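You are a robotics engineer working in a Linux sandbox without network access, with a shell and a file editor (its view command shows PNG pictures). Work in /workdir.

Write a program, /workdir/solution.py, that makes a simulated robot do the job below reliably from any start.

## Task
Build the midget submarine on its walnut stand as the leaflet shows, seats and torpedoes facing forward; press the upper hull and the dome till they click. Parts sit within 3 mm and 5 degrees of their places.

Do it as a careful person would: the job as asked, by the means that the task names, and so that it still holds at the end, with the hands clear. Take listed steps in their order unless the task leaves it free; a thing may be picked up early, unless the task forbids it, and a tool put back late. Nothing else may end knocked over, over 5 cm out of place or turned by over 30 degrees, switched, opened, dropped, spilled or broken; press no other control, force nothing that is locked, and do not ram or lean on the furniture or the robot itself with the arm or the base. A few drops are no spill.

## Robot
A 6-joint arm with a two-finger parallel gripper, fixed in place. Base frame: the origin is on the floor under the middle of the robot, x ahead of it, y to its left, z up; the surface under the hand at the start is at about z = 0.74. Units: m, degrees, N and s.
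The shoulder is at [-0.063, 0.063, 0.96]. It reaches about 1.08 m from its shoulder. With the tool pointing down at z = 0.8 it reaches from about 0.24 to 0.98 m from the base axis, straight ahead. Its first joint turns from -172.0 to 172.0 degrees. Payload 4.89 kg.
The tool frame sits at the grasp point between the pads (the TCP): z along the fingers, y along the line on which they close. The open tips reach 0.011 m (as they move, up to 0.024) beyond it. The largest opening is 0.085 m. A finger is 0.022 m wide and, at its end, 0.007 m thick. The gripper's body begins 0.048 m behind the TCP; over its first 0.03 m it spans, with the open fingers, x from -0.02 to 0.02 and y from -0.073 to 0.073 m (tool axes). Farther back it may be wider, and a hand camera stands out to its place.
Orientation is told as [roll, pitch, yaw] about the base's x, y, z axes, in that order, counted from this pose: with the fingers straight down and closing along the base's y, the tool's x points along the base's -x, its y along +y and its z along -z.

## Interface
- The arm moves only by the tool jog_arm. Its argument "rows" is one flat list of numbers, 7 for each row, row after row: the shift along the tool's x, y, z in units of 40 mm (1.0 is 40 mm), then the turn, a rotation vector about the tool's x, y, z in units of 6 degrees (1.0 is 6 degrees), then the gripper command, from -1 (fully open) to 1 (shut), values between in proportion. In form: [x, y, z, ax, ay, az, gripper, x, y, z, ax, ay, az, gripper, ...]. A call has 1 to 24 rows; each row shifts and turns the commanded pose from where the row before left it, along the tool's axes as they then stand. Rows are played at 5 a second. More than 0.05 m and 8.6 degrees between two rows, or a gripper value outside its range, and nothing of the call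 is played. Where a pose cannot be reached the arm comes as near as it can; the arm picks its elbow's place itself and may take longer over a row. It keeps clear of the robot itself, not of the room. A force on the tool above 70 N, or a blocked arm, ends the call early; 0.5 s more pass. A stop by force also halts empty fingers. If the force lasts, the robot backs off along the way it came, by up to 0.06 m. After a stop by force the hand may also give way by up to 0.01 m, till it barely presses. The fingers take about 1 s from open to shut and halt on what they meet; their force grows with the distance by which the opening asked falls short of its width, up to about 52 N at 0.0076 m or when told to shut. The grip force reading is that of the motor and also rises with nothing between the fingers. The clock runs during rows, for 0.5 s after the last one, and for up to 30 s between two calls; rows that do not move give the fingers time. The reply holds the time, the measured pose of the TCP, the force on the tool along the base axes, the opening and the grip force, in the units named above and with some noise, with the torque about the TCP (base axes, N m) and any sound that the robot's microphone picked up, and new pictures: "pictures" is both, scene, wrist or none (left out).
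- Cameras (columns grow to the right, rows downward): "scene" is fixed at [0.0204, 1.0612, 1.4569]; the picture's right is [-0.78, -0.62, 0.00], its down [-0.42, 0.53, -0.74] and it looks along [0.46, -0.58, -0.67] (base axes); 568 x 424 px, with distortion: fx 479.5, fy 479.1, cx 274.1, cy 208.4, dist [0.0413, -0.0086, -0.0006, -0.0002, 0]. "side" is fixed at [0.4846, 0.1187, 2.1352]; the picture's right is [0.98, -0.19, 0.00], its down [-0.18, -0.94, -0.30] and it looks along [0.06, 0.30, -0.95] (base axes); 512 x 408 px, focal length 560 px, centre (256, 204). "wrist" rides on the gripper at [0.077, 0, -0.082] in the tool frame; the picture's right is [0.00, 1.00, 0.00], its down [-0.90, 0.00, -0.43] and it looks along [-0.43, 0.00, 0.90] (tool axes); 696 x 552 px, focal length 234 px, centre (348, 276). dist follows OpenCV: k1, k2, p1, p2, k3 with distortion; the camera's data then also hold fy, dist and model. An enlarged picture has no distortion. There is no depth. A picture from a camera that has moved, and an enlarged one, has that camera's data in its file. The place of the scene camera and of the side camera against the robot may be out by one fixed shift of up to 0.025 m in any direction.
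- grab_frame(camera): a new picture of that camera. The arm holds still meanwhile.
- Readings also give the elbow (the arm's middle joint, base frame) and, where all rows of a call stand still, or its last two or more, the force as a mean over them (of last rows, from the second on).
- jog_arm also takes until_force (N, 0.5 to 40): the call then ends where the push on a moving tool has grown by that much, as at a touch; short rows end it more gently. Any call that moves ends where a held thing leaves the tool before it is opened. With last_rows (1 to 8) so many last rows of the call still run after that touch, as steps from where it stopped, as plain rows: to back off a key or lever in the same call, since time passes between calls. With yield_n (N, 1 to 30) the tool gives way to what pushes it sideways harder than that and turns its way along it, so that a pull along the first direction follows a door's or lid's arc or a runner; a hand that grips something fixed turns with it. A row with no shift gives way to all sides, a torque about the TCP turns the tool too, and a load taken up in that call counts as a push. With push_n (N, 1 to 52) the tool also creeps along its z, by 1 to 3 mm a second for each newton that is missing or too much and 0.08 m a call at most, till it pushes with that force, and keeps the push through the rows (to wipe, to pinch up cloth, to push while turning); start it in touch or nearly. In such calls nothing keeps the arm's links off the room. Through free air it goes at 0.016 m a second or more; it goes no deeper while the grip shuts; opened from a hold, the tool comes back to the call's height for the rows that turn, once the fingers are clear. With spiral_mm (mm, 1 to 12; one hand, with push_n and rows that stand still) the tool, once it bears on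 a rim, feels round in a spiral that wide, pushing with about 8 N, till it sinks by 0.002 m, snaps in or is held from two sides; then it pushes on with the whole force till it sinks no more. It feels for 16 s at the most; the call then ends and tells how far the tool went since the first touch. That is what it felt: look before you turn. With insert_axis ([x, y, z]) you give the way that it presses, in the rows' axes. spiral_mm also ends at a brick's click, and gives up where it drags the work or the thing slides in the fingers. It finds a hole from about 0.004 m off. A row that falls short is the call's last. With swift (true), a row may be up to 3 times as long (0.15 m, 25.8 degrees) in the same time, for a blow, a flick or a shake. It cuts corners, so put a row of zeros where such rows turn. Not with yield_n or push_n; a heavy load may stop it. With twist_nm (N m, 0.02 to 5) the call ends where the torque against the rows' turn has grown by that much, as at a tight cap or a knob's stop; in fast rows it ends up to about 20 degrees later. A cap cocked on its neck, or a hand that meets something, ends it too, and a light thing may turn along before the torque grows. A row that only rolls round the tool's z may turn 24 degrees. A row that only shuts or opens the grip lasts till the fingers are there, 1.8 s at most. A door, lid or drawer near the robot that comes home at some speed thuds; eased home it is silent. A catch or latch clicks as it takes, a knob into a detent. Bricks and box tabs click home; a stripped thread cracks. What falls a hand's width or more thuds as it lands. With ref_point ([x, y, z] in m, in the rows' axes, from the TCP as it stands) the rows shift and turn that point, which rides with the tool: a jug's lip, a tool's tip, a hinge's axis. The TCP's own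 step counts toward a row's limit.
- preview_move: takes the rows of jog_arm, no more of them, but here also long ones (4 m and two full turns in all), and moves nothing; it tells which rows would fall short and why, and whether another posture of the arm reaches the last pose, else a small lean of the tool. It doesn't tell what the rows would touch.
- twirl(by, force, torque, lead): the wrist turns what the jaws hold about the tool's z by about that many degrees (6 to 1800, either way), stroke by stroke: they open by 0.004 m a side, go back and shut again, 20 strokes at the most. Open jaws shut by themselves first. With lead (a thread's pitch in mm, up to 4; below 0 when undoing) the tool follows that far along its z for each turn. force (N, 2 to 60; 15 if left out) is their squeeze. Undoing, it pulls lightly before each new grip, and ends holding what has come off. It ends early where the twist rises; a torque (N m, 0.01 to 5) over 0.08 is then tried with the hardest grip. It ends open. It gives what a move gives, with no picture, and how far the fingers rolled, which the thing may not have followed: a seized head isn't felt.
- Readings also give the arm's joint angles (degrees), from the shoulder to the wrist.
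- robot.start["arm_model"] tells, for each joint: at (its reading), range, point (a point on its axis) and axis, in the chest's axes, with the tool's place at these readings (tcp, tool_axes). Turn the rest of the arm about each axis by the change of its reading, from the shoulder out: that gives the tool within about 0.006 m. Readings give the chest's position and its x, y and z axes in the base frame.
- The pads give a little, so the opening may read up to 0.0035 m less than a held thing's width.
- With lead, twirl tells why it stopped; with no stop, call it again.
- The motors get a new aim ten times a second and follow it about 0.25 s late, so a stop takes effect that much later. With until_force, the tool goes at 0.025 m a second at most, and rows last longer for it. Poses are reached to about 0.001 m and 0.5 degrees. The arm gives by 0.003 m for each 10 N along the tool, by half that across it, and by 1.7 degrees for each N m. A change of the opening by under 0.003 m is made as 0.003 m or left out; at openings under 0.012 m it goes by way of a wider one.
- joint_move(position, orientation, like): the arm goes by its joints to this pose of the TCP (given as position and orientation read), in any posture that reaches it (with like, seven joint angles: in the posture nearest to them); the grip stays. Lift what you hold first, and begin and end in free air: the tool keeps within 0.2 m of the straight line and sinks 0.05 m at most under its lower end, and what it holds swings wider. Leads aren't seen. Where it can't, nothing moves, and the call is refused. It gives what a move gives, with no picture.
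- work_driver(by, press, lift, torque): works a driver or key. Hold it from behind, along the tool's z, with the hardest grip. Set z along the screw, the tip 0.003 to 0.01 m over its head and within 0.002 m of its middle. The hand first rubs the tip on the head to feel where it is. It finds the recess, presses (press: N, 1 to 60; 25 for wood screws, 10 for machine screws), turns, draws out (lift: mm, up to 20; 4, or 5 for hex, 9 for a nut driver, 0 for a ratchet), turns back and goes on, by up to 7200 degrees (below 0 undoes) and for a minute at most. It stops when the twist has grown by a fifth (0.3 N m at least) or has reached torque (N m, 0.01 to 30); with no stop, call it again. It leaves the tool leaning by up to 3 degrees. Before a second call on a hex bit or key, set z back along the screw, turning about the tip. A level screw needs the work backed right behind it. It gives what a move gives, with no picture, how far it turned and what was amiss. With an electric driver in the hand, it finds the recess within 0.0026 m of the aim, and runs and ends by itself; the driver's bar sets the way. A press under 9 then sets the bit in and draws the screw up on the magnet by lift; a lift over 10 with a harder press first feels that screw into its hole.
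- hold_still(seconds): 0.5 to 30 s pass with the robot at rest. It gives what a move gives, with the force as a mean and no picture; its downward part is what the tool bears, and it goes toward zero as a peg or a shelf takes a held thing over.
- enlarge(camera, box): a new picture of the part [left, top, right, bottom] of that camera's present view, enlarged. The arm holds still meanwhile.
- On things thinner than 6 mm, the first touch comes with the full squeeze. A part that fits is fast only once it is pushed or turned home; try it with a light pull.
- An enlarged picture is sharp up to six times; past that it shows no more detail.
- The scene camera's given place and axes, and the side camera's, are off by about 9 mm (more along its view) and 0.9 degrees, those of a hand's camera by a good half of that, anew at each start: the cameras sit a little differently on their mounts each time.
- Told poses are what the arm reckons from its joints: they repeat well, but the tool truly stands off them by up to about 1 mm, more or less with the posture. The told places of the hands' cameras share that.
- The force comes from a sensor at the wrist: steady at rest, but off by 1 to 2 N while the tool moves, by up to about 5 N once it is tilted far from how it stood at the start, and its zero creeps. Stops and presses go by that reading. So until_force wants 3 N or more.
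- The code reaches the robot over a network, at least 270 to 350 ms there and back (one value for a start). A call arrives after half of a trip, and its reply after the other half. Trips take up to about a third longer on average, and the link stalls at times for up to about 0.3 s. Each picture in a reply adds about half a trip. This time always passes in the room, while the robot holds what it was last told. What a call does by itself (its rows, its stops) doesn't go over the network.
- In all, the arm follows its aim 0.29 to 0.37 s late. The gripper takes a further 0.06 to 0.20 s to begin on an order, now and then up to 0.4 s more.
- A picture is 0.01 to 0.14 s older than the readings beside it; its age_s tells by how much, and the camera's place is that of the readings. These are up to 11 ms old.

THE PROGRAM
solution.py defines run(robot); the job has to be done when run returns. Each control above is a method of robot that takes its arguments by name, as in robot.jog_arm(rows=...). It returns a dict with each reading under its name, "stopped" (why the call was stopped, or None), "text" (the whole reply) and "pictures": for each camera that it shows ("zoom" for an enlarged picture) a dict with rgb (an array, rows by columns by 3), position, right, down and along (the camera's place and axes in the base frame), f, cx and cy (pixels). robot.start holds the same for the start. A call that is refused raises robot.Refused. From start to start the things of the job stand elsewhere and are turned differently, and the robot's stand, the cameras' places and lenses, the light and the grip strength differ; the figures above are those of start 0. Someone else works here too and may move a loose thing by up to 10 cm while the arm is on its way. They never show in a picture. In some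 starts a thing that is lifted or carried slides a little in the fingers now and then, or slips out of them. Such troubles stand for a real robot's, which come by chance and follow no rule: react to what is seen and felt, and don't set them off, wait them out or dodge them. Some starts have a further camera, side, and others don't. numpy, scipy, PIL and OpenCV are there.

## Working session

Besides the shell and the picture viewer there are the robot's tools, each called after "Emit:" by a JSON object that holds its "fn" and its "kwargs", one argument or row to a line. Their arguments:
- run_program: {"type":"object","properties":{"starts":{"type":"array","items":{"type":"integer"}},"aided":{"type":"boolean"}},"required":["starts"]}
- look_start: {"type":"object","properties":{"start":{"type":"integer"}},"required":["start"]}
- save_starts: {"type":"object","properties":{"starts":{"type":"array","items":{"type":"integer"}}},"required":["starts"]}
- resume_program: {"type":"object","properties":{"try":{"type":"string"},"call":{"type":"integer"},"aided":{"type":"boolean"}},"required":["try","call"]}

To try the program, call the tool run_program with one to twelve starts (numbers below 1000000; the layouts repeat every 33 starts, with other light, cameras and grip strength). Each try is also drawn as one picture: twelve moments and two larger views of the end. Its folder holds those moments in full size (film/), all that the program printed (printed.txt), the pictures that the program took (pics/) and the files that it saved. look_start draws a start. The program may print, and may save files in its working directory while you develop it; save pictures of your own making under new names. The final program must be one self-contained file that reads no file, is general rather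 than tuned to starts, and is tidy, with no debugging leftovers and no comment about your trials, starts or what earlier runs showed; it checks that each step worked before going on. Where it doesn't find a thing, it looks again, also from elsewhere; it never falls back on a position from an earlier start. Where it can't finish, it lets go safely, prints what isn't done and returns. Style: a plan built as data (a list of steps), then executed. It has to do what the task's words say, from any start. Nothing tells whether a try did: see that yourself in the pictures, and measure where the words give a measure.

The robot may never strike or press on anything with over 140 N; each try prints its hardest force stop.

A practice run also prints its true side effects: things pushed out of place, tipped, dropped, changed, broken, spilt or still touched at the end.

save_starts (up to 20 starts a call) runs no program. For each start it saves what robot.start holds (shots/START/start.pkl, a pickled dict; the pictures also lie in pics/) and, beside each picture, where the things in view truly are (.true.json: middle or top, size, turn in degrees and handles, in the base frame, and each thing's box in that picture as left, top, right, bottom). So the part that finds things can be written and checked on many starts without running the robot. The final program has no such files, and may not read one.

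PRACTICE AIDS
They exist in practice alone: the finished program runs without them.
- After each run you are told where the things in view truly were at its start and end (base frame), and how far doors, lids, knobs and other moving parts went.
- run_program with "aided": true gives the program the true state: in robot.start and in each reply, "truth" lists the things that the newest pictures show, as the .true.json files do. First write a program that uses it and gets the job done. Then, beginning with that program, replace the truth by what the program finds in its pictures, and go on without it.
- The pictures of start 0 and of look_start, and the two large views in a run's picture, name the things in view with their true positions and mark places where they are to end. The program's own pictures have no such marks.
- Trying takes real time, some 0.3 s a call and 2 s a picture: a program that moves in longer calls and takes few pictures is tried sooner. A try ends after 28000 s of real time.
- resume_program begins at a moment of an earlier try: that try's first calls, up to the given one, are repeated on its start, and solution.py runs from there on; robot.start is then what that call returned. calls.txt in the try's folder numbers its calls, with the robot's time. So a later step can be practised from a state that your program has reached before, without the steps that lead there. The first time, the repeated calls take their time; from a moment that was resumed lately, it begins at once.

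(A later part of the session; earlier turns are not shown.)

```bash
cd /workdir; cat src/55_search.py src/58_ground.py src/60_plan.py src/65_world.py
```

```text
# ---------------------------------------------------------------- searching for things

COLOUR_STEPS = (np.sinh(np.linspace(-2.4, 2.4, 57)) / 5, np.sinh(np.linspace(-2.7, 2.1, 57)) / 5,
                np.linspace(-1.6, 1.1, 22))
SIGHTS = unit([(np.sqrt(1 - z * z) * np.cos(2.4 * k), np.sqrt(1 - z * z) * np.sin(2.4 * k), z)
               for k, z in enumerate(np.linspace(-0.99, 0.99, 90))])
QUARTER_TURNS = Rotation.create_group("O").as_matrix()


@lru_cache(maxsize=None)
def evidence_table():
    """For each paint and colour code, from -1 to 1, how much the colour speaks for the paint."""
    red, blue, light = (v.ravel() for v in np.meshgrid(*COLOUR_STEPS, indexing="ij"))
    likely = []
    for shade, lit in np.array(list(PAINTS.values())):
        level, *hue, red_spread, blue_spread = (np.interp(light, (shade[0], lit[0]), ends) for ends in zip(shade, lit))
        off = ((light - level) / 0.12) ** 2 + ((red - hue[0]) / red_spread) ** 2 + ((blue - hue[1]) / blue_spread) ** 2
        likely.append((1 + off / 6) ** -4.5 / (red_spread * blue_spread * (lit[0] - shade[0] + 0.3)))
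    likely = np.array(likely)
    usual = 0.5 * likely[0] + 0.2 * likely[1] + 0.3 * likely.mean(0) + 0.05
    return np.pad(np.tanh(0.5 * np.log(likely / usual)), ((0, 0), (0, 2))).astype(np.float32)


EXPLAINED, UNSEEN = np.prod([len(steps) for steps in COLOUR_STEPS]) + np.arange(2)


def silhouette(view, shape, pose):
    mask = np.zeros(view.rgb.shape[:2], np.uint8)
    for solid in shape.solids:
        points = carry(pose, solid.points)
        points = points[(points - view.eye) @ view.pose[:3, 2] > 12]
        if len(points):
            cv2.fillConvexPoly(mask, cv2.convexHull(np.round(view.project(points)).astype(np.int32)), 1)
    return mask


class Evidence:
    """The colour codes of a view, less those that the hand and known things account for."""

    def __init__(self, view, known=()):
        self.view = view
        codes = np.ravel_multi_index([np.searchsorted((steps[1:] + steps[:-1]) / 2, channel) for steps, channel
                                      in zip(COLOUR_STEPS, cv2.split(view.colours))], [len(s) for s in COLOUR_STEPS])
        self.codes = np.pad(codes.astype(np.int32), 1, constant_values=UNSEEN)
        for screen in view.screens:
            self.cover(*screen)
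        for thing in known:
            self.explain(thing)

    def explain(self, thing):
        if self.view.shows(self.view.project(thing.points), -100).any():
            codes = self.codes[1:-1, 1:-1]
            where = np.nonzero(cv2.dilate(silhouette(self.view, thing.kind.shape, thing.pose), np.ones((3, 3))))
            likely = thing.kind.likeness[codes[where]] > -0.9
            codes[where] = np.where(likely & (codes[where] != UNSEEN), EXPLAINED, codes[where])

    def cover(self, shape, pose):
        self.codes[1:-1, 1:-1][silhouette(self.view, shape, pose) > 0] = UNSEEN

    def at(self, pixels):
        pixels = np.clip(pixels + 1.5, 0, self.view.size + 1).astype(int)
        return self.codes[pixels[..., 1], pixels[..., 0]]


def ground_level(mat, points):
    """The height of the mat or of the table under each point."""
    on_mat = (np.abs(carry(inverse(mat), points)[..., :2]) < MAT[:2]).all(-1)
    return mat[2, 3] - MAT[2] * ~on_mat


class Kind:
    """A sort of thing: its shape, how it looks and rests, and the turns that leave it the same."""

    def __init__(self, name, solids, grips=(), twins=(), axle=None):
        self.name, self.solids, self.axle, self.grips = name, solids, axle, grips
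        self.twins = [np.eye(4), *twins]

    @cached_property
    def shape(self):
        return Shape(self.solids())

    @cached_property
    def outermost(self):
        return self.shape.corners[np.unique((SIGHTS @ self.shape.corners.T).argmax(1))]

    @cached_property
    def fine_skin(self):
        return self.shape.skin(2.5)

    @cached_property
    def coarse_skin(self):
        return self.shape.skin(8.0)

    @cached_property
    def likeness(self):
        return evidence_table()[[solid.paint for solid in self.shape.solids]].max(0)

    @cached_property
    def balance(self):
        """The centre of the shape's volume."""
        points = np.stack(np.meshgrid(*np.linspace(self.shape.low, self.shape.high, 22)[1:-1].T), -1).reshape(-1, 3)
        return points[self.shape.clearance(points, 1.0) < 0].mean(0)

    @cached_property
    def footings(self):
        """The directions in which it can rest on a plane, and by how many degrees it may tilt on each."""
        hull = Solid(self.shape.corners, "mat")
        found = []
        for k, normal in enumerate(hull.normals):
            ends = hull.points[hull.edges[(hull.edges[:, 2:] == k).any(1), :2]] - self.balance
            height = ends[0, 0] @ normal
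            outward = unit(np.cross(ends[:, 1] - ends[:, 0], normal))
            outward *= np.sign(np.sum(outward * (ends[:, 0] - ends.mean((0, 1))), 1))[:, None]
            found.append((normal, np.degrees(np.arctan2(np.sum(outward * ends[:, 0], 1).min(), height))))
        return [(normal, margin) for normal, margin in found if margin > 0]

    @cached_property
    def looks(self):
        """From each sight: points on the visible surface about the middle, their paints, and the area."""
        shape, found = self.shape, []
        for sight in SIGHTS:
            axes = swing(Z, sight)[:3, :3]
            eye = shape.middle + sight * (200 + 2 * shape.radius)
            flat = (shape.corners - shape.middle) @ axes[:, :2]
            hull = cv2.convexHull(flat.astype(np.float32))
            pitch = np.sqrt(cv2.contourArea(hull) / 400)
            grid = np.meshgrid(*[np.arange(low - pitch / 2, high + pitch, pitch) for low, high in zip(flat.min(0), flat.max(0))])
            grid = np.stack(grid, -1).reshape(-1, 2) @ axes[:, :2].T
            rays = unit(shape.middle + grid + RANDOM.uniform(-0.3, 0.3, grid.shape) * pitch - eye)
            depth, paint, _ = shape.cast(eye, rays)
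            hits = np.flatnonzero(paint >= 0)
            chosen = np.resize(RANDOM.permutation(hits), 300)
            found.append((eye + rays[chosen] * depth[chosen, None] - shape.middle, paint[chosen], len(hits) * pitch ** 2))
        return [np.array(column) for column in zip(*found)]

    def nearest_twin(self, pose, like):
        """The pose that looks the same as this one and is turned the least from another."""
        poses = [pose @ twin for twin in self.twins]
        if self.axle is not None:
            for k, twin in enumerate(poses):
                R = twin[:3, :3].T @ like[:3, :3]
                sine = self.axle @ (R - R.T)[(2, 0, 1), (1, 2, 0)]
                poses[k] = twin @ turn(self.axle, np.degrees(np.arctan2(sine, np.trace(R) - self.axle @ R @ self.axle)))
        return min(poses, key=lambda twin: apart(twin, like)[1])

    def same(self, A, B, distance, degrees):
        A, middle = self.nearest_twin(A, B), shift(self.shape.middle)
        return bool(np.all(np.less(apart(A @ middle, B @ middle), (distance, degrees))))


def colour_scores(kind, turns, middles, evidence, count):
    """For many poses: the area whose colours speak for the kind, and the whole area seen."""
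    points, paints, areas = kind.looks
    table, totals = evidence_table(), np.zeros((3, len(turns)))
    for item in evidence:
        view = item.view
        reach = kind.shape.radius * view.f / np.linalg.norm(middles - view.eye, axis=1)
        rows = np.flatnonzero(view.shows(view.project(middles), -reach[:, None] / 2))
        if len(rows):
            sight = (((view.eye - middles[rows])[:, None] @ turns[rows])[:, 0] @ SIGHTS.T).argmax(1)
            codes = item.at(view.project(points[sight, :count] @ turns[rows].transpose(0, 2, 1) + middles[rows, None]))
            seen = (codes != UNSEEN).mean(1)
            totals[:, rows] += table[paints[sight, :count], codes].mean(1) * areas[sight], seen * areas[sight], seen
    return totals[:2] / np.maximum(totals[2], min(len(evidence), 2.5))


def climb(kind, turns, middles, evidence, mat, schedule):
    """Improves poses by trial: the schedule gives the size of the steps and how many poses go on."""
    def rate(turns, middles, count):
        corners = (kind.outermost - kind.shape.middle) @ turns.transpose(0, 2, 1) + middles[:, None]
        gaps = (corners[..., 2] - ground_level(mat, corners)).min(1)
        middles[:, 2] -= np.minimum(gaps, 0)
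        area, whole = colour_scores(kind, turns, middles, evidence, count)
        return area - whole * 0.02 * np.clip(gaps, 0, 6)

    scores = rate(turns, middles, 50)
    for step, keep in schedule:
        order = np.argsort(-scores)[:20 * keep]
        rivals = np.linalg.norm(middles[order, None] - middles[order], axis=2) < 0.8 * kind.shape.radius
        order = order[np.tril(rivals, -1).sum(1) < 0.6 * keep][:keep]
        tries = 1 + 900 // keep
        size = RANDOM.normal(size=(len(order), tries, 6)) * RANDOM.uniform(0.2, 1, (len(order), tries, 1)) * step
        size[:, 0] = 0
        size[:, ::2, (2, 3, 4)] = 0
        size[..., 2] *= 0.6
        twists = Rotation.from_rotvec(size[..., 3:].reshape(-1, 3) * 1.5 / kind.shape.radius).as_matrix()
        turns = twists @ np.repeat(turns[order], tries, 0)
        middles = (middles[order, None] + size[..., :3]).reshape(-1, 3)
        scores = rate(turns, middles, int(np.clip(200 / step, 50, 300)))
        best = np.arange(len(order)) * tries + scores.reshape(-1, tries).argmax(1)
        turns, middles, scores = turns[best], middles[best], scores[best]
    poses = []
    for k in np.argsort(-scores):
        pose = frame(turns[k], middles[k]) @ shift(-kind.shape.middle)
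        if not any(kind.same(pose, other, 0.3 * kind.shape.radius, 25) for other in poses):
            poses.append(pose)
    return poses


def scatter(kind, evidence, mat, centre, extent, count):
    """Random resting poses where the kind's colours show, within the extent about a centre on the mat."""
    cells = np.stack(np.meshgrid(*[np.arange(c - e, c + e, 4.0) for c, e in zip(centre, extent)], [0]), -1)
    cells = carry(mat, cells.reshape(-1, 3))
    cells[:, 2] = ground_level(mat, cells) + min(12, np.ptp(kind.outermost[:, 2]) * 0.7)
    paints, shares = np.unique(kind.looks[1], return_counts=True)
    likeness = np.maximum(evidence_table()[paints[shares > 0.12 * shares.sum()]].max(0), 0)
    codes = np.array([item.at(item.view.project(cells)) for item in evidence])
    chance = (likeness[codes].sum(0) / np.maximum((codes != UNSEEN).sum(0), 2)) ** 3 + 1e-9
    spots = cells[RANDOM.choice(len(cells), count, p=chance / chance.sum())]
    downs, margins = map(np.array, zip(*kind.footings))
    rests = np.array([swing(down, -Z)[:3, :3] for down in (*downs, -Z)])
    weights = np.r_[margins / margins.sum(), 0.6]
    yaws = Rotation.from_rotvec(np.outer(RANDOM.uniform(0, 2 * np.pi, count), Z)).as_matrix()
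    turns = yaws @ rests[RANDOM.choice(len(rests), count, p=weights / weights.sum())]
    turns[:count // 6] = Rotation.random(count // 6, RANDOM).as_matrix()
    inside = kind.looks[0].reshape(-1, 3)
    middles = spots - 0.8 * (turns @ inside[RANDOM.integers(len(inside), size=count), :, None])[..., 0]
    corners = (kind.outermost - kind.shape.middle) @ turns.transpose(0, 2, 1) + middles[:, None]
    middles[:, 2] -= (corners[..., 2] - ground_level(mat, corners)).min(1)
    return turns, middles


Find = namedtuple("Find", "pose worth support match")


def best_views(kind, pose, evidence, count):
    """The evidence that shows the most of a thing."""
    def gain(item):
        seen = item.at(item.view.project(carry(pose, kind.outermost))) != UNSEEN
        return seen.mean() ** 2 * item.view.f / np.linalg.norm(carry(pose, kind.shape.middle) - item.view.eye)

    return sorted((item for item in evidence if gain(item) > 0), key=gain, reverse=True)[:count]


def judge(kind, guess, evidence, blockers, reaches=(3, 2, 1.2, 0.7)):
    """Fits a guess to the edges and rates it by edges and colours."""
    evidence = best_views(kind, guess, evidence, 6 if kind.shape.radius > 60 else 4)
    if len(evidence) < 2:
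        return Find(guess, -1.0, 0.0, -1.0)
    pose, support, length = fit(kind.shape, guess, [item.view for item in evidence], blockers, reaches)
    area, whole = colour_scores(kind, pose[None, :3, :3], carry(pose, [kind.shape.middle]), evidence, 300)[:, 0]
    match = area / max(whole, 1.0)
    return Find(pose, (support - 0.35) * np.sqrt(length / (8 * kind.shape.radius)) + 0.5 * match, support, match)


def search(kind, evidence, mat, blockers, centre=(0, 20), extent=(520, 280)):
    """The best pose for a thing of this kind in a region of the mat's plane."""
    scale = np.clip(kind.shape.radius / 20, 1, 3)
    schedule = [(6 * scale, 120), (4 * scale, 80), (3 * scale, 60), (2 * scale, 40), (2, 30), (1.5, 24), (1, 20)]
    guesses = climb(kind, *scatter(kind, evidence, mat, centre, extent, 4000), evidence, mat, schedule)
    best = max((judge(kind, guess, evidence, blockers) for guess in guesses[:6]), key=lambda find: find.worth)
    return disambiguate(kind, best, evidence, mat, blockers)


def disambiguate(kind, best, evidence, mat, blockers):
    """Tries the other ways round in which a thing would fill about the same room."""
    size, middle = kind.shape.high - kind.shape.low, kind.shape.middle
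    poses = []
    for R in QUARTER_TURNS:
        pose = best.pose @ about(middle, frame(R))
        if np.abs(np.log(np.abs(R) @ size / size)).max() < 0.4 and not any(kind.same(pose, p, 99, 10) for p in poses):
            poses.append(pose)
    evidence = best_views(kind, best.pose, evidence, 6)
    scale = np.clip(kind.shape.radius / 40, 1, 3)
    turns, middles = np.array([p[:3, :3] for p in poses]), np.array([carry(p, middle) for p in poses])
    guesses = climb(kind, turns, middles, evidence, mat, [(step * scale, 30) for step in (3, 2, 1.5, 1, 0.7)])
    return max([best] + [judge(kind, guess, evidence, blockers) for guess in guesses[:5]], key=lambda find: find.worth)


# ---------------------------------------------------------------- what else is on the table

def raised_points(views, mat):
    """Features that two views agree on and that stand above the table, off the mat."""
    sift, matcher, features = cv2.SIFT_create(500), cv2.BFMatcher(), []
    for view in views:
        keys, marks = sift.detectAndCompute(view.rgb, 1 - silhouette(view, *view.screens[0]))
        if len(keys) > 10:
            features.append((view.eye, view.rays(np.array([key.pt for key in keys])), marks))
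    found = [np.zeros((0, 3))]
    for (a, rays_a, marks_a), (b, rays_b, marks_b) in itertools.combinations(features, 2):
        if 100 < np.linalg.norm(a - b) < 320:
            pairs = [(m.queryIdx, m.trainIdx) for m, rival in matcher.knnMatch(marks_a, marks_b, 2)
                     if m.distance < 0.8 * rival.distance]
            i, j = np.array(pairs, int).reshape(-1, 2).T
            normal = np.cross(rays_a[i], rays_b[j])
            depth = np.sum(np.cross(b - a, rays_b[j]) * normal, 1) / (np.sum(normal ** 2, 1) + 1e-9)
            found.append((a + rays_a[i] * depth[:, None])[(np.abs(unit(normal) @ (b - a)) < 2) & (depth > 50)])
    points = carry(inverse(mat), np.concatenate(found))
    beyond = (np.abs(points[:, :2]) - MAT[:2]).max(1)
    return points[(beyond > 0) & (beyond < 300) & (points[:, 2] > 0) & (points[:, 2] < 250)]


def find_leaflet(views, mat):
    """The wedge under the leaning leaflet, in the mat's frame; None if there is no such card."""
    points, best = raised_points(views, mat), []
    for _ in range(300 if len(points) > 30 else 0):
        a, b, c = points[RANDOM.choice(len(points), 3, replace=False)]
        normal = unit(np.cross(b - a, c - a))
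        if 0.2 < abs(normal[2]) < 0.95:
            best = max(best, points[np.abs((points - a) @ normal) < 2.5], key=len)
    if len(best) < 30:
        return None
    normal = np.linalg.svd(best - best.mean(0), full_matrices=False)[2][2]
    normal *= np.sign(normal[2])
    side = unit(np.cross(Z, normal))
    slope = np.cross(normal, side)
    foot = best.mean(0) - slope * (best[:, 2].mean() + MAT[2]) / slope[2]
    ends = np.percentile((best - foot) @ side, (0.5, 99.5)) + (-35, 35)
    card = np.array([foot + side * end + slope * rise for end in ends for rise in (0, 340)])
    return Shape([Solid(np.r_[card, card * (1, 1, 0) - Z * (MAT[2] + 1)], "table")])


def paint_votes(evidence, points, paint):
    """In how many views each point has the colour of a paint."""
    return sum(evidence_table()[PAINT_INDEX[paint]][item.at(item.view.project(points))] > 0 for item in evidence)


def mat_cells(mat, pitch):
    return carry(mat, np.stack(np.meshgrid(*[np.arange(pitch / 2 - half, half, pitch) for half in MAT[:2]], [0]), -1)[:, :, 0])


def find_rests(evidence, mat):
    """The wooden rests on the mat, each as a block over its foot."""
    def wooden(points):
        wood = paint_votes(evidence, points, "wood")
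        return (wood >= 2) & (wood > 3 * paint_votes(evidence, points, "mat"))

    cells = mat_cells(mat, 2.0)
    feet = cv2.morphologyEx(wooden(cells + Z).astype(np.uint8), cv2.MORPH_OPEN, np.ones((2, 2)))
    count, labels = cv2.connectedComponents(cv2.dilate(feet, np.ones((5, 5))))
    rests = []
    for foot in (cells[(labels == k) & (feet > 0)] for k in range(1, count)):
        if len(foot) >= 8:
            height = 5 + 3 * sum(wooden(foot + Z * level).mean() > 0.25 for level in (5, 8, 11))
            rests.append(Shape([Solid((foot[:, None] + box(1, 1, (0, height))).reshape(-1, 3), "wood")]))
    return rests


# ---------------------------------------------------------------- the plan

Grip = namedtuple("Grip", "axis width patch cost")


def grip(axis, x, y, z, cost=0.0):
    """A grip across a box: the pads close along the axis, on the box's two faces."""
    corners = box(x, y, z)
    patch = np.stack(np.meshgrid(*np.linspace(corners.min(0), corners.max(0), 11).T), -1).reshape(-1, 3)
    return Grip(axis, np.ptp(corners @ axis), patch - np.outer((patch - patch.mean(0)) @ axis, axis), cost)


def half_turn(axis, through=(0, 0, 0)):
    return about(through, turn(axis, 180))


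STAND = Kind("stand", stand)
NAMEPLATE = Kind("nameplate", nameplate,
                 [grip(Y, 10, 2.04, (3, 22.5)), grip(X, 35, 1.5, (2.5, 22.5), 3), grip(Z, 10, 1, (0, 23.4), 3)],
                 [half_turn(Z)])
LOWER_HULL = Kind("lower hull", lower_hull, [grip(Y, (2, 22), 24, (-12, -3))])
UPPER_HULL = Kind("upper hull", upper_hull, [grip(Y, (-3, 17), 5, (27, 32.5)), grip(Y, (0, 20), 24, (3, 6), 3)])
MOTOR = Kind("motor", motor,
             [grip(X, 10.55, 6, (14, 25)), grip(Y, 7, 10.55, (18.55, 18.55), 0.5), grip(X, 11.6, 12, (1, 13)),
              grip(Y, 11, 12.6, (1, 13)), grip(Z, 8, 0, (0, 29.1), 1)], [half_turn(Z)])
ENGINE = Kind("engine", engine,
              [grip(Y, 12, 12.6, (1, 22)), grip(X, 17.6, 12, (1, 22), 0.2), grip(Z, 12, 5, (0, 27.7), 1)], [half_turn(Z)])
BATTERY = Kind("battery", battery,
               [grip(Y, 13, 12.6, (1, 24)), grip(X, 13.6, 12, (1, 24), 0.2), grip(Z, 13, 12, (0, 24.5), 1)], [half_turn(Z)])
SEAT = Kind("seat", seat,
            [grip(Y, (-9.5, 8.5), 10.55, (16, 21)), grip(Y, 10, 12.6, (1, 15.5)), grip(X, 10.55, 12, (1, 15.5), 0.2)])
BULKHEAD = Kind("bulkhead", bulkhead,
                [grip(Y, 2, 19.5, (13, 18)), grip(X, 2.15, 12, (2, 28), 1), grip(Z, 1.5, 5, (0, 31.85), 2)], [half_turn(Z)])
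FIN = Kind("tail fin", fin,
           [grip(Y, 12, 6.45, (1, 10.5)), grip(X, 14, 6, (1, 10.5), 0.5), grip(Y, (-13, 1), 1.86, (13, 27), 1.5),
            grip(Z, (-13, -4), 1.5, (0, 33.7), 3)])
CASING = Kind("bow casing", casing,
              [grip(Y, (-15, 7), 8.93, (1, 12)), grip(Z, (-15, 7), 8, (0, 12.6), 0.5), grip(X, 30.85, 1.9, (1, 12), 1)])
TOWER = Kind("conning tower", tower,
             [grip(Y, (-8, 16), 15, (1, 31)), grip(Z, 5, 5, (0, 38), 2), grip(X, (-40.4, 42), 3, (1, 31), 2)])
MAST = Kind("air mast", mast, [grip(Y, 0, 8, (36.3, 39.7)), grip(Y, 0, 4.92, (15, 33))], axle=Z)
PERISCOPE = Kind("periscope", periscope, [grip(Y, 0, 5.48, (16, 34))], axle=Z)
DOME = Kind("dome", dome, [grip(Y, 0, 10.9, (1, 9))], axle=Z)
PROPELLER = Kind("propeller", propeller, [grip(Y, 5.5, 14.9, 0), grip(X, 6, 9, 9, 1)], [half_turn(Z)], axle=X)
TORPEDO = Kind("torpedo", torpedo, [grip(Y, (-3, 17), 9.08, 0)], axle=X)

# The order in which things are looked for: the large and the plainly coloured first.
INVENTORY = (STAND, LOWER_HULL, UPPER_HULL, TORPEDO, TORPEDO, TOWER, BATTERY, BATTERY, MOTOR, ENGINE, SEAT, SEAT,
             NAMEPLATE, PROPELLER, BULKHEAD, BULKHEAD, CASING, FIN, DOME, MAST, PERISCOPE)

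# A part goes to its place in the carrier's frame, along a way, for the last so many millimetres in a guide.
# Some have to be rocked home about a point, and some are pressed at a point till they click.
Step = namedtuple("Step", "label kind carrier place depth way rock click", defaults=(-Z, None, None))
PLAN = [
    Step("nameplate", NAMEPLATE, STAND, (0, -13.05, 19.3), 6.4),
    Step("lower hull", LOWER_HULL, STAND, (0, 40, 71.2), 8.6, rock=(10, 0, -25.5)),
    Step("motor", MOTOR, LOWER_HULL, (-71, 0, POCKET_FLOOR), 12),
    Step("engine", ENGINE, LOWER_HULL, (-38, 0, POCKET_FLOOR), 12),
    Step("aft battery", BATTERY, LOWER_HULL, (63, 0, POCKET_FLOOR), 12),
    Step("fore battery", BATTERY, LOWER_HULL, (94, 0, POCKET_FLOOR), 12),
    Step("aft seat", SEAT, LOWER_HULL, (2, 0, POCKET_FLOOR), 12),
    Step("fore seat", SEAT, LOWER_HULL, (27, 0, POCKET_FLOOR), 12),
    Step("aft bulkhead", BULKHEAD, LOWER_HULL, (-14.5, 0, POCKET_FLOOR), 12),
    Step("fore bulkhead", BULKHEAD, LOWER_HULL, (43.5, 0, POCKET_FLOOR), 12),
    Step("upper hull", UPPER_HULL, LOWER_HULL, (0, 0, 0), 20, click=(12, 0, 33.8)),
    Step("tail fin", FIN, UPPER_HULL, (-135, 0, 18), 7),
    Step("bow casing", CASING, UPPER_HULL, (90, 0, 26.8), 7),
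    Step("conning tower", TOWER, UPPER_HULL, (12, 0, 26.8), 7),
    Step("air mast", MAST, TOWER, (-28, 0, 17.95), 13.9),
    Step("periscope", PERISCOPE, TOWER, (28, 0, 17.95), 13.9),
    Step("dome", DOME, TOWER, (0, 0, 31.85), 6.2, click=(0, 0, 20.85)),
    Step("propeller", PROPELLER, LOWER_HULL, (-171, 0, -2.1), 15, way=X),
    Step("port torpedo", TORPEDO, LOWER_HULL, (10, CRADLE_Y, -15.3), 10),
    Step("starboard torpedo", TORPEDO, LOWER_HULL, (10, -CRADLE_Y, -15.3), 10),
]


# ---------------------------------------------------------------- the bench as it is known

class Thing:
    """A thing on the bench; the parts that are mounted on it move along with it."""

    def __init__(self, kind, pose, worth=0.0):
        self.kind, self.pose, self.worth = kind, pose, worth
        self.riders, self.carrier = [], None

    @property
    def root(self):
        return self.carrier.root if self.carrier else self

    @property
    def family(self):
        return [self] + [thing for rider in self.riders for thing in rider.family]

    @property
    def points(self):
        return carry(self.pose, self.kind.outermost)

    @property
    def middle(self):
        return carry(self.pose, self.kind.shape.middle)

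    def move(self, pose):
        for rider in self.riders:
            rider.move(pose @ inverse(self.pose) @ rider.pose)
        self.pose = pose


class Bench:
    """The mat, the things, and the rests and the leaflet that are to be left alone."""

    def __init__(self, mat):
        self.mat, self.things, self.fixtures, self.leaflet = mat, [], [], None
        self.add_fixture(Shape([Solid(box(*MAT[:2], (-MAT[2], 0)), "mat")]), mat)

    def add_fixture(self, shape, pose):
        self.fixtures.append(Thing(Kind("fixture", lambda: shape.solids), pose))

    def rest_at(self, point):
        return next((rest for rest in self.fixtures[1:] if rest.kind.shape.clearance(carry(inverse(rest.pose), [point]))[0] < 3), None)

    def one(self, kind):
        return next((thing for thing in self.things if thing.kind is kind), None)

    def others(self, *left_out):
        return [thing for thing in self.things + self.fixtures[1:] if thing not in left_out]

    def blockers(self, *left_out):
        return [(thing.kind.shape, thing.pose) for thing in self.others(*left_out)]

    def obstacles(self, centre, *left_out):
        """Points on everything round a centre, close together where it is near."""
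        rim = self.fixtures[0].kind.shape.lines[:2]
        points = [carry(self.mat, np.linspace(*rim, 300).reshape(-1, 3))]
        for thing in self.others(*left_out):
            near = thing.kind.shape.clearance(carry(inverse(thing.pose), [centre]), 70)[0] < 70
            fine = carry(thing.pose, thing.kind.fine_skin if near else np.zeros((0, 3)))
            points += [fine[np.linalg.norm(fine - centre, axis=1) < 70], carry(thing.pose, thing.kind.coarse_skin)]
        points = np.concatenate(points)
        distance = np.linalg.norm(points - centre, axis=1)
        return points[(distance < 330) & (points[:, 2] > centre[2] - 60 + 0.3 * distance)]

    def clearance(self, points, limit, *left_out):
        """How far each point is from the nearest thing or from the ground, up to the limit."""
        flat = points.reshape(-1, 3)
        gaps = np.minimum(flat[:, 2] - ground_level(self.mat, flat), limit)
        for thing in self.others(*left_out):
            corners = thing.points
            rows = np.flatnonzero(flat[:, 2] < corners[:, 2].max() + limit)
            rows = rows[((flat[rows] > corners.min(0) - limit) & (flat[rows] < corners.max(0) + limit)).all(1)]
            gaps[rows] = np.minimum(gaps[rows], thing.kind.shape.clearance(carry(inverse(thing.pose), flat[rows]), limit))
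        return gaps.reshape(points.shape[:-1])
```

```bash
cd /workdir; cat src/70_holds.py src/75_pilot.py src/80_scout.py
```

```text
# ---------------------------------------------------------------- choosing how to hold a part

FRONT_CELL, FRONT_CORNER = 0.5, np.array([-70.0, 0.0])
LEAST_BITE = 1.8
REGRASP_COST = 5.0


@lru_cache(maxsize=None)
def hand_front(opening, margin):
    """Over the tool's x and |y|: how far along its z the hand reaches, kept clear by a margin."""
    x, y = np.meshgrid(np.arange(380), np.arange(180), indexing="ij")
    cells = (np.stack([x, y], -1) + 0.5) * FRONT_CELL + FRONT_CORNER
    front = np.full(x.shape, -1e4, np.float32)
    for solid in gripper(opening).solids:
        under = ((cells >= solid.low[:2]) & (cells <= solid.high[:2])).all(-1)
        lift = np.where(np.abs(solid.normals[:, 2]) < 1e-6, 1e-6, solid.normals[:, 2])
        levels = -(cells[under] @ solid.normals[:, :2].T + solid.offsets) / lift
        top, bottom = levels[:, lift > 0].min(1), levels[:, lift < 0].max(1)
        front[under] = np.maximum(front[under], np.where(top >= bottom, top, -1e4))
    if not margin:
        return front

    def widened(front, by):
        return cv2.dilate(front, np.ones((2 * round(by / FRONT_CELL) + 1,) * 2)) + 0.7 * by

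    return np.maximum(widened(front, margin), widened(np.where(front < -45, front, -1e4), 4 * margin))


def advance(tools, points, front):
    """How far each tool may go along its z before the hand meets a point."""
    room = np.full(len(tools), 99.0)
    for first in range(0, len(tools) if len(points) else 0, 100):
        some = tools[first:first + 100].astype(np.float32)
        local = (points.astype(np.float32) - some[:, None, :3, 3]) @ some[:, :3, :3]
        i = np.clip((local[..., 0] - FRONT_CORNER[0]) / FRONT_CELL, 0, front.shape[0] - 1).astype(int)
        j = np.minimum(np.abs(local[..., 1]) / FRONT_CELL, front.shape[1] - 1).astype(int)
        room[first:first + 100] = (local[..., 2] - front[i, j]).min(1)
    return room


def along_z(tools, distances):
    tools = tools.copy()
    tools[..., :3, 3] += tools[..., :3, 2] * np.asarray(distances)[..., None]
    return tools


# The tool's frames about a part, with the span by which the TCP may go on from each: from the least
# that still bites to the most that is of use.
Holds = namedtuple("Holds", "frames width least most cost")


@lru_cache(maxsize=None)
def holds_of(kind):
    rows = []
    for axis, width, patch, cost in kind.grips:
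        centre, tip = patch.mean(0), tip_depth(width)
        wider = kind.fine_skin[np.abs((kind.fine_skin - centre) @ axis) > width / 2 + 0.7]
        start = frame(np.array([np.cross(axis, np.roll(axis, 1)), axis, np.roll(axis, 1)]).T, centre)
        for degrees, flip in itertools.product(range(0, 360, 15), (0, 180)):
            tool = start @ turn(Y, degrees) @ turn(Z, flip)
            local = carry(inverse(tool), patch)
            first, last = np.percentile(local[np.abs(local[:, 0]) < 10.5, 2], (10, 100))
            most = min(np.clip(last + 1, first + 7, first + 18) - tip,
                       advance(tool[None], wider, hand_front(round(width), 0))[0] - 0.6,
                       advance(tool[None], kind.fine_skin, hand_front(min(round(width + 2.5), 85), 0))[0] - 0.6)
            if most >= first + LEAST_BITE - tip:
                rows.append((tool, width, first + LEAST_BITE - tip, most, cost))
    return Holds(*map(np.array, zip(*rows)))


Rating = namedtuple("Rating", "cost depth opening")


def rate_holds(bench, linkage, thing, holds, poses, gaps, way=-Z):
    """For each pose of a part and each hold: the cost, the depth and the opening of the free hand.

    The gaps list (room on each side of the part, cost); the part comes or leaves along the way.
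    """
    tools = poses[:, None] @ holds.frames
    rating = Rating(*np.full((3, *tools.shape[:2]), np.inf))
    tilt = np.degrees(np.arccos(np.clip(-tools[..., 2, 2], -1, 1)))
    i, h = np.nonzero(tilt < 80)
    tools, tilt = tools[i, h], tilt[i, h]
    deepest = along_z(tools, holds.most[h])
    _, slack, housings = linkage.solve(deepest)
    possible = (linkage.reaches(deepest, 2) & linkage.reaches(along_z(deepest, -30), 2)
                & linkage.reaches(shift(-30 * way) @ deepest, 2))
    possible[possible] = bench.clearance(housings[possible], 80, thing).min(1, initial=80) > 72
    base = holds.cost[h] + (tilt / 32) ** 2 + np.exp(-np.maximum(slack, 0) / 8)
    points = bench.obstacles(carry(poses[0], thing.kind.shape.middle), thing)
    for width in np.unique(holds.width):
        rows = np.flatnonzero(possible & (holds.width[h] == width))
        shut = np.minimum.reduce([advance(shift(-back * way) @ tools[rows], points, hand_front(round(width), 1))
                                  for back in (0, 10)] + [holds.most[h[rows]]])
        for gap, extra in gaps if len(rows) else ():
            opening = min(round(width + 2 * gap), FULL_OPENING)
            depth = np.minimum(shut, advance(tools[rows], points, hand_front(opening, 1)))
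            corners = np.r_[gripper(opening).corners, gripper(round(width)).corners]
            placed = corners @ tools[rows, :3, :3].transpose(0, 2, 1) + deepest[rows, None, :3, 3]
            above = placed[..., 2] - ground_level(bench.mat, placed) - np.where(corners[:, 2] < -45, 6, 1.2)
            depth = np.minimum(depth, holds.most[h[rows]] - above.min(1) / tools[rows, 2, 2])
            spare = depth - holds.least[h[rows]]
            cost = np.where(spare >= 0, base[rows] + extra + (np.maximum(5 - spare, 0) / 4) ** 2, np.inf)
            better = cost < rating.cost[i[rows], h[rows]]
            for column, values in zip(rating, (cost, depth, np.full(len(rows), opening))):
                column[i[rows[better]], h[rows[better]]] = values[better]
    return rating


PICK_GAPS = ((5, 0), (2.5, 0.5), (1.3, 2))
RELEASE_GAPS = ((3, 0), (1.8, 0.3))
LEANS = [carry(turn(axis, degrees), -Z) for axis in (X, Y) for degrees in (30, 45, 60, 75, 90)]

# One carry of a part: where it is taken to be, the hold, where it goes, and the openings before and after.
Carry = namedtuple("Carry", "source hold width goal opening release final cost")


def variants(kind, pose):
    """Poses that differ only by a turn about the part's axle, one of them with its y level."""
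    if kind.axle is None:
        return [pose]
    R, across = pose[:3, :3], np.cross(kind.axle, Y)
    if abs(R[2] @ kind.axle) < 0.99:
        pose = pose @ turn(kind.axle, np.degrees(np.arctan2(-R[2] @ Y, R[2] @ across)))
    return [pose @ turn(kind.axle, degrees) for degrees in range(0, 360, 10)]


def steady_downs(kind):
    return [down for down, margin in sorted(kind.footings, key=lambda footing: -footing[1])[:6] if margin > 14]


def lay_bys(bench, thing, downs):
    """For a few free spots on the mat, the poses in which a part would lie there with these sides down."""
    kind, pitch = thing.kind, 4.0
    cells = mat_cells(bench.mat, pitch)

    def cell_of(points):
        index = (carry(inverse(bench.mat), points)[..., :2] + MAT[:2]) / pitch
        return tuple(np.clip(index[..., k], 0, cells.shape[1 - k] - 1).astype(int) for k in (1, 0))

    free = np.pad(np.ones(np.subtract(cells.shape[:2], 2), np.uint8), 1)
    for other in bench.others(thing):
        cv2.fillConvexPoly(free, cv2.convexHull(np.int32(cell_of(other.points)[::-1]).T), 0)
    room = pitch * cv2.distanceTransform(free, cv2.DIST_L2, 5)
    worth = np.minimum(room, 70) - np.abs(np.linalg.norm(cells[..., :2], axis=2) - 700) / 12
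    found = []
    for _ in range(3):
        spot = cells[np.unravel_index(worth.argmax(), worth.shape)]
        worth[np.linalg.norm(cells - spot, axis=2) < 110] = -np.inf
        poses = [shift(spot + Z * ((kind.outermost - kind.shape.middle) @ down).max()) @ turn(Z, yaw)
                 @ swing(down, -Z) @ shift(-kind.shape.middle) for down in downs for yaw in range(0, 360, 15)]
        if poses := [pose for pose in poses if room[cell_of(carry(pose, kind.coarse_skin))].min() > 8]:
            found.append(np.array(poses))
    return found


def plan_carry(bench, linkage, thing, goals, way):
    """The first carry of the cheapest way to one of the goals.

    Where the hand cannot turn the part far enough in one go, it is laid on the mat and taken anew;
    failing that, it is set down aslant so that it falls over to a better side.
    """
    def rate(poses, *how):
        return rate_holds(bench, linkage, thing, holds, poses, *how)

    def cheapest(option):
        return (take.cost.min(0) + option[0].min(0)).min()

    kind, holds = thing.kind, holds_of(thing.kind)
    sources = np.array(variants(kind, thing.pose))
    take, put = rate(sources, PICK_GAPS), rate(goals, RELEASE_GAPS, way)
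    options = [(put.cost, put, goals, True)]
    if cheapest(options[0]) > REGRASP_COST + 1:
        stages = [(rate(poses, PICK_GAPS[:2]), poses) for poses in lay_bys(bench, thing, steady_downs(kind))]
        onward = put.cost.min(0)
        for _ in range(3):
            costs = [rating.cost + REGRASP_COST + (rating.cost + onward).min(1, keepdims=True) for rating, _ in stages]
            onward = np.min([onward] + [cost.min(0) for cost in costs], axis=0)
        options += [(cost, *stage, False) for cost, stage in zip(costs, stages)]
    if min(map(cheapest, options)) == np.inf:
        for poses in lay_bys(bench, thing, LEANS):
            rating = rate(poses, PICK_GAPS[:2])
            options.append((rating.cost + 8 * np.arccos(poses[:, 2, 2:3]), rating, poses, False))
    cost, put, goals, final = min(options, key=cheapest)
    turned = np.arccos(np.clip((np.einsum("aij,bij->ab", sources[:, :3, :3], goals[:, :3, :3]) - 1) / 2, -1, 1))
    facing = (sources[:, None] @ holds.frames)[..., :3, 0] @ bench.mat[:3, 1]
    total = (take.cost + 0.15 * facing)[:, None] + cost + 0.1 * turned[..., None]
    s, g, h = np.unravel_index(total.argmin(), total.shape)
    if total[s, g, h] == np.inf:
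        raise Trouble("there is no way to hold it")
    hold = along_z(holds.frames[h], min(take.depth[s, h], put.depth[g, h]))
    return Carry(sources[s], hold, holds.width[h], goals[g], take.opening[s, h], put.opening[g, h], final, total[s, g, h])


# ---------------------------------------------------------------- moving about the bench

AIR = 22.0
LEAST_CRUISE = 50.0


@lru_cache(maxsize=None)
def hand_skin(opening):
    return gripper(opening).skin(14.0)


class Pilot:
    """Finds ways through the air for the hand and for the load that it holds."""

    def __init__(self, arm, bench):
        self.arm, self.bench = arm, bench

    def points(self, poses):
        arm = self.arm
        points = hand_skin(round(max(arm.opening, arm.asked) / 2) * 2)
        if arm.load:
            points = np.r_[points, carry(inverse(arm.hold), arm.load.kind.coarse_skin)]
        return points @ poses[:, :3, :3].transpose(0, 2, 1) + poses[:, None, :3, 3]

    def gaps(self, poses, limit=AIR):
        """For each pose of the tool, the least room round the hand, the load and the arm."""
        housings = self.arm.linkage.solve(poses)[2]
        return np.minimum(self.bench.clearance(self.points(poses), limit).min(1),
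                          self.bench.clearance(housings, limit + 52).min(1) - 52)

    def raised(self, pose, level):
        """The pose lifted till nothing hangs below a level, and drawn in till the arm reaches it."""
        pose = shift(0, 0, max(level - self.points(pose[None])[..., 2].min(), 0)) @ pose
        inward = -unit(pose[:3, 3] * (1, 1, 0))
        options = np.array([shift(inward * distance) @ pose for distance in range(0, 400, 10)])
        return options[self.arm.linkage.reaches(options, 2).argmax()]

    def path_gaps(self, *goals, step=12):
        """The room along a path; there is none where the arm does not reach."""
        poses = np.array([goals[0]] + [pose for A, B in zip(goals, goals[1:]) for pose in self.arm.line(A, B, step)])
        return np.where(self.arm.linkage.reaches(poses, 0.5), self.gaps(poses), -99)

    def way_out(self, pose):
        """A pose near this one from which the hand can rise freely: another one only under an overhang."""
        def tightness(out):
            gaps = self.path_gaps(pose, out, self.raised(out, self.bench.mat[2, 3] + 130), step=7)
            return gaps.min() < room - 1.5, np.sum(np.maximum(8 - gaps, 0) ** 2) + apart(pose, out)[0] / 8

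        room = min(self.gaps(pose[None])[0], 8)
        if not tightness(pose)[0]:
            return pose
        sides = [-pose[:3, 2]] + [carry(turn(Z, yaw), X) for yaw in range(0, 360, 45)]
        return min([pose] + [shift(side * distance) @ pose for distance in (20, 45, 80) for side in sides], key=tightness)

    def travel(self, goal):
        """Goes up, across and down again, no higher than need be."""
        start = self.arm.pose
        leave, enter = self.way_out(start), self.way_out(goal)
        room = np.minimum(self.gaps(np.array([start, goal])), 8) - 3
        for height in np.arange(LEAST_CRUISE, 420, 25):
            up, over = (self.raised(pose, self.bench.mat[2, 3] + height) for pose in (leave, enter))
            if (self.path_gaps(up, over).min() >= AIR - 1 and self.path_gaps(start, leave, up).min() >= room[0]
                    and self.path_gaps(over, enter, goal).min() >= room[1]):
                return self.arm.move(leave, up, over, enter, goal)
        raise Trouble("there is no clear way there")


# ---------------------------------------------------------------- looking for things and at them

# Spots on the mat with the heading, slant and rise from which they are seen to calibrate the camera.
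CALIBRATION = (((-200, -20), -70, 35, 20), ((0, -30), -145, 30, 20), ((0, 0), -95, 35, 15), ((-280, 20), 0, 15, 10),
               ((0, -60), 0, -5, 5), ((280, 20), 0, 15, 10), ((200, -20), 80, 35, 20), ((0, -30), 140, 30, 20))
# Rows across the mat with their least slant, and the stations along each.
SWEEP = ((-110, 15, (400, 200, 0, -200, -400)), (120, 5, (-400, -200, 0, 200, 400)))
# The heights over the mat at which a fallen part may lie on the stand or in the boat.
LEDGES = (18, 60)


def heading_of(mat):
    return np.degrees(np.arctan2(mat[1, 1], mat[0, 1]))


def find_mat(arm, camera):
    """Calibrates the camera on the mat and returns the mat's frame."""
    mat = rough_mat([View(picture) for picture in arm.robot.start["pictures"].values()])
    wide, close = [], []
    for spot, heading, slant, rise in CALIBRATION:
        arm.move(camera.stance(carry(mat, (*spot, 0)), heading_of(mat) + heading, slant, 270, rise))
        wide.append(camera.shoot())
        close.append(camera.shoot((174, 30), 2))
    camera.mount, mat = calibrate(wide, close, mat)
    return mat


class Scout:
    """Keeps the bench's record of things true to what the camera sees."""

    def __init__(self, camera, pilot):
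        self.camera, self.pilot, self.bench, self.arm = camera, pilot, pilot.bench, pilot.arm
        self.headings = itertools.cycle((0, 25, -25, 60, -60))

    def usable(self, poses):
        poses = np.array(poses)
        poses = poses[self.arm.linkage.reaches(poses, 8)]
        return poses[self.pilot.gaps(poses, 30) >= 30] if len(poses) else poses

    def sweep(self):
        """Pictures of the whole mat and of the table round it, each time from other sides."""
        views, mat, heading = [], self.bench.mat, heading_of(self.bench.mat) + next(self.headings)
        for across, least, stations in SWEEP:
            for along in stations:
                poses = self.usable([self.camera.stance(carry(mat, (along, across, 0)), heading, slant, distance, 15)
                                     for distance in (265, 340) for slant in range(least, 50, 5)])
                if len(poses):
                    self.pilot.travel(poses[0])
                    views += [self.camera.shoot((left, 50), 2) for left in
                              (174 if along < -300 else 348, 174 if along > 300 else 0)]
        return views

    def take_stock(self, focus=None):
        """Looks the bench over, most closely round a focus, and finds anew whatever is not where it was."""
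        bench, views = self.bench, [] if focus is None else self.close_ups(padded(focus[None], 70), 3)
        views += self.sweep()
        if bench.leaflet is None:
            bench.leaflet = find_leaflet(views, bench.mat)
            if bench.leaflet:
                bench.add_fixture(bench.leaflet, bench.mat)
        evidence = [Evidence(view) for view in views]
        for item in evidence if bench.leaflet else ():
            item.cover(bench.leaflet, bench.mat)
        stand = bench.one(STAND)
        for thing in [thing for thing in bench.things if thing.root is not stand]:
            find = judge(thing.kind, thing.pose, evidence, bench.blockers(thing))
            if not plausible(find) or find.worth < 0.6 * thing.worth:
                bench.things.remove(thing)
        if stand:
            self.follow(stand, evidence)
        for thing, item in itertools.product(bench.things, evidence):
            item.explain(thing)
        for k, kind in enumerate(INVENTORY):
            if sum(thing.kind is kind for thing in bench.things) < INVENTORY[:k + 1].count(kind):
                self.seek(kind, evidence)
        for rest in find_rests(evidence, bench.mat):
            if bench.rest_at(rest.middle) is None:
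                bench.add_fixture(rest, np.eye(4))
        if stand := bench.one(STAND):
            self.survey(stand)

    def follow(self, stand, evidence):
        """Finds the stand with all that is built on it, in case it was moved."""
        bench, parts = self.bench, [(thing.kind.shape, inverse(stand.pose) @ thing.pose) for thing in stand.family]
        whole = Kind("boat", lambda: [solid.moved(pose) for shape, pose in parts for solid in shape.solids])
        blockers = bench.blockers(*stand.family)
        find = judge(whole, stand.pose, evidence, blockers)
        if not convincing(find):
            find = search(whole, evidence, bench.mat, blockers)
        if not plausible(find):
            raise Trouble("the stand is not in sight")
        stand.move(find.pose)

    def seek(self, kind, evidence):
        """Searches the mat and the table for a thing, and then the stand and the boat."""
        bench, stand = self.bench, self.bench.one(STAND)
        finds = [search(kind, evidence, bench.mat, bench.blockers())]
        if kind is PERISCOPE:
            finds += [judge(kind, shift(*rest.middle[:2], bench.mat[2, 3]), evidence, bench.blockers(), (5, 3, 2, 1.2, 0.7))
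                      for rest in find_rests(evidence, bench.mat)]
        for level in LEDGES if stand and max(find.worth for find in finds) < 0.5 else ():
            finds.append(search(kind, evidence, stand.pose @ shift(0, 35, level), bench.blockers(), (0, 0), (170, 70)))
        find = max(finds, key=lambda find: find.worth)
        if plausible(find):
            bench.things.append(Thing(kind, kind.nearest_twin(find.pose, bench.mat), find.worth))
            for item in evidence:
                item.explain(bench.things[-1])

    def stances(self, points, count, *left_out):
        """Tool poses from which some points are in plain sight, each from another side."""
        target = (points.min(0) + points.max(0)) / 2
        distance = 150 + 0.6 * np.linalg.norm(points - target, axis=1).max()
        poses = self.usable([self.camera.stance(target, heading, slant, distance + extra, np.clip(35 - slant, 0, 20))
                             for heading in range(0, 360, 20) for slant in (20, 38, 55) for extra in (0, 50, 110)])
        if not len(poses):
            raise Trouble("there is no place to look from")
        near = [(shape, pose) for shape, pose in self.bench.blockers(*left_out)
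                if np.linalg.norm(carry(pose, shape.middle) - target) < shape.radius + 150]
        sights = (poses @ self.camera.mount)[:, :3, 3] - target
        worth = np.array([1.5 * np.mean(~hidden(points, target + sight, near)) - np.linalg.norm(sight) / 300
                          - abs(angle(sight, Z) - 42) / 100 for sight in sights])
        chosen, here = [], self.arm.pose
        for _ in range(count):
            spread = np.min([np.minimum(3 * np.abs(np.cross(unit(sights), unit(sights[k]))[:, 2]), 1.2) for k in chosen] or [0], axis=0)
            joints = self.arm.linkage.solve(np.r_[[here], poses])[0]
            chosen.append(np.argmax(worth + spread - np.abs(joints[1:] - joints[0]).max(1) / 600))
            here = poses[chosen[-1]]
        return poses[chosen]

    def close_ups(self, points, count, *left_out):
        views = []
        if not self.arm.load:
            self.arm.asked = FULL_OPENING
        for pose in self.stances(points, count, *left_out):
            self.pilot.travel(pose)
            views.append(self.camera.frame_up(padded(points, 14)))
        return views

    def examine(self, thing):
        """Measures a loose thing from close by."""
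        bench, views = self.bench, self.close_ups(thing.points, 2, thing)
        known, blockers = [other for other in bench.things if other is not thing], bench.blockers(thing)
        evidence = [Evidence(view, known) for view in views]
        find = disambiguate(thing.kind, judge(thing.kind, thing.pose, evidence, blockers), evidence, bench.mat, blockers)
        if not convincing(find):
            find = search(thing.kind, evidence, bench.mat, blockers, carry(inverse(bench.mat), thing.middle)[:2], (50, 50))
        if not convincing(find):
            bench.things.remove(thing)
            raise Trouble(f"the {thing.kind.name} is not where it was")
        thing.move(thing.kind.nearest_twin(find.pose, thing.pose))
        thing.move(self.measure(thing, views))

    def measure(self, thing, views):
        """Fits a thing from where it is thought to be; the stand is taken to lie flat on the mat."""
        guess, slack, axes = thing.pose, (4, 4, 4, 5, 5, 5), thing.pose[:3, :3].T
        if thing.kind is STAND:
            guess, slack, axes = swing(guess[:3, 2], Z) @ frame(guess[:3, :3]), (4, 4, 0.3, 0.001, 0.001, 3), axes[:2]
            guess[:3, 3] = *thing.pose[:2, 3], self.bench.mat[2, 3]
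        found = best_fit(thing.kind.shape, guess, views, self.bench.blockers(thing), hops_along(*axes), slack=slack)
        if found.support < 0.4:
            raise Trouble(f"the {thing.kind.name} is not where it should be")
        return found.pose

    def survey(self, thing):
        """Measures a thing of the assembly from all round."""
        thing.move(self.measure(thing, self.close_ups(thing.points, 3, thing, *thing.riders)))

    def sight(self, thing, points):
        """Places a thing, and all that is joined to it, as it lies from where the hand now is."""
        view = self.camera.frame_up(points)
        found = fit(thing.kind.shape, thing.pose, [view], self.bench.blockers(thing), (2.5, 1.5, 1, 0.7),
                    (0.6, 0.6, 0.15, 0.01, 0.01, 0.5))
        if found.support < 0.35 or not thing.kind.same(found.pose, thing.pose, 2.5, 3):
            raise Trouble(f"the {thing.kind.name} is not where it was")
        thing.root.move(found.pose @ inverse(thing.pose) @ thing.root.pose)

    def sight_load(self):
        """Measures how the load sits between the fingers; tells whether it has slid."""
        arm, kind, axes = self.arm, self.arm.load.kind, self.arm.pose[:3, :3]
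        view = self.camera.frame_up(padded(carry(arm.load_pose, kind.outermost), 12))
        view.screens.pop()
        found = fit(kind.shape, arm.load_pose, [view], (), (2.5, 1.5, 1, 0.6), (0.5, 0.5, 0.1, 0.1, 0.5, 0.1), axes)
        hops = hops_along(axes[:, 0], axes[:, 2]) + [about(arm.pose[:3, 3], turn(axes[:, 1], degrees)) for degrees in (5, -5, 12, -12)]
        free = best_fit(kind.shape, arm.load_pose, [view], (), hops * 2, slack=(8, 0.3, 8, 0.3, 15, 0.3), axes=axes, drift=0.01)
        slid = not kind.same(free.pose, found.pose, 1.2, 1.2) and merit(free) > 1.05 * merit(found)
        found = free if slid else found
        if found.support < 0.4:
            raise Trouble(f"the {kind.name} has shifted in the fingers")
        arm.hold = inverse(found.pose) @ arm.pose
        return slid


def padded(points, by):
    return (points[:, None] + by * np.r_[np.eye(3), -np.eye(3)]).reshape(-1, 3)


def plausible(find):
    return find.worth > 0.1


def convincing(find):
    return find.worth > 0.15 and find.support > 0.4
```

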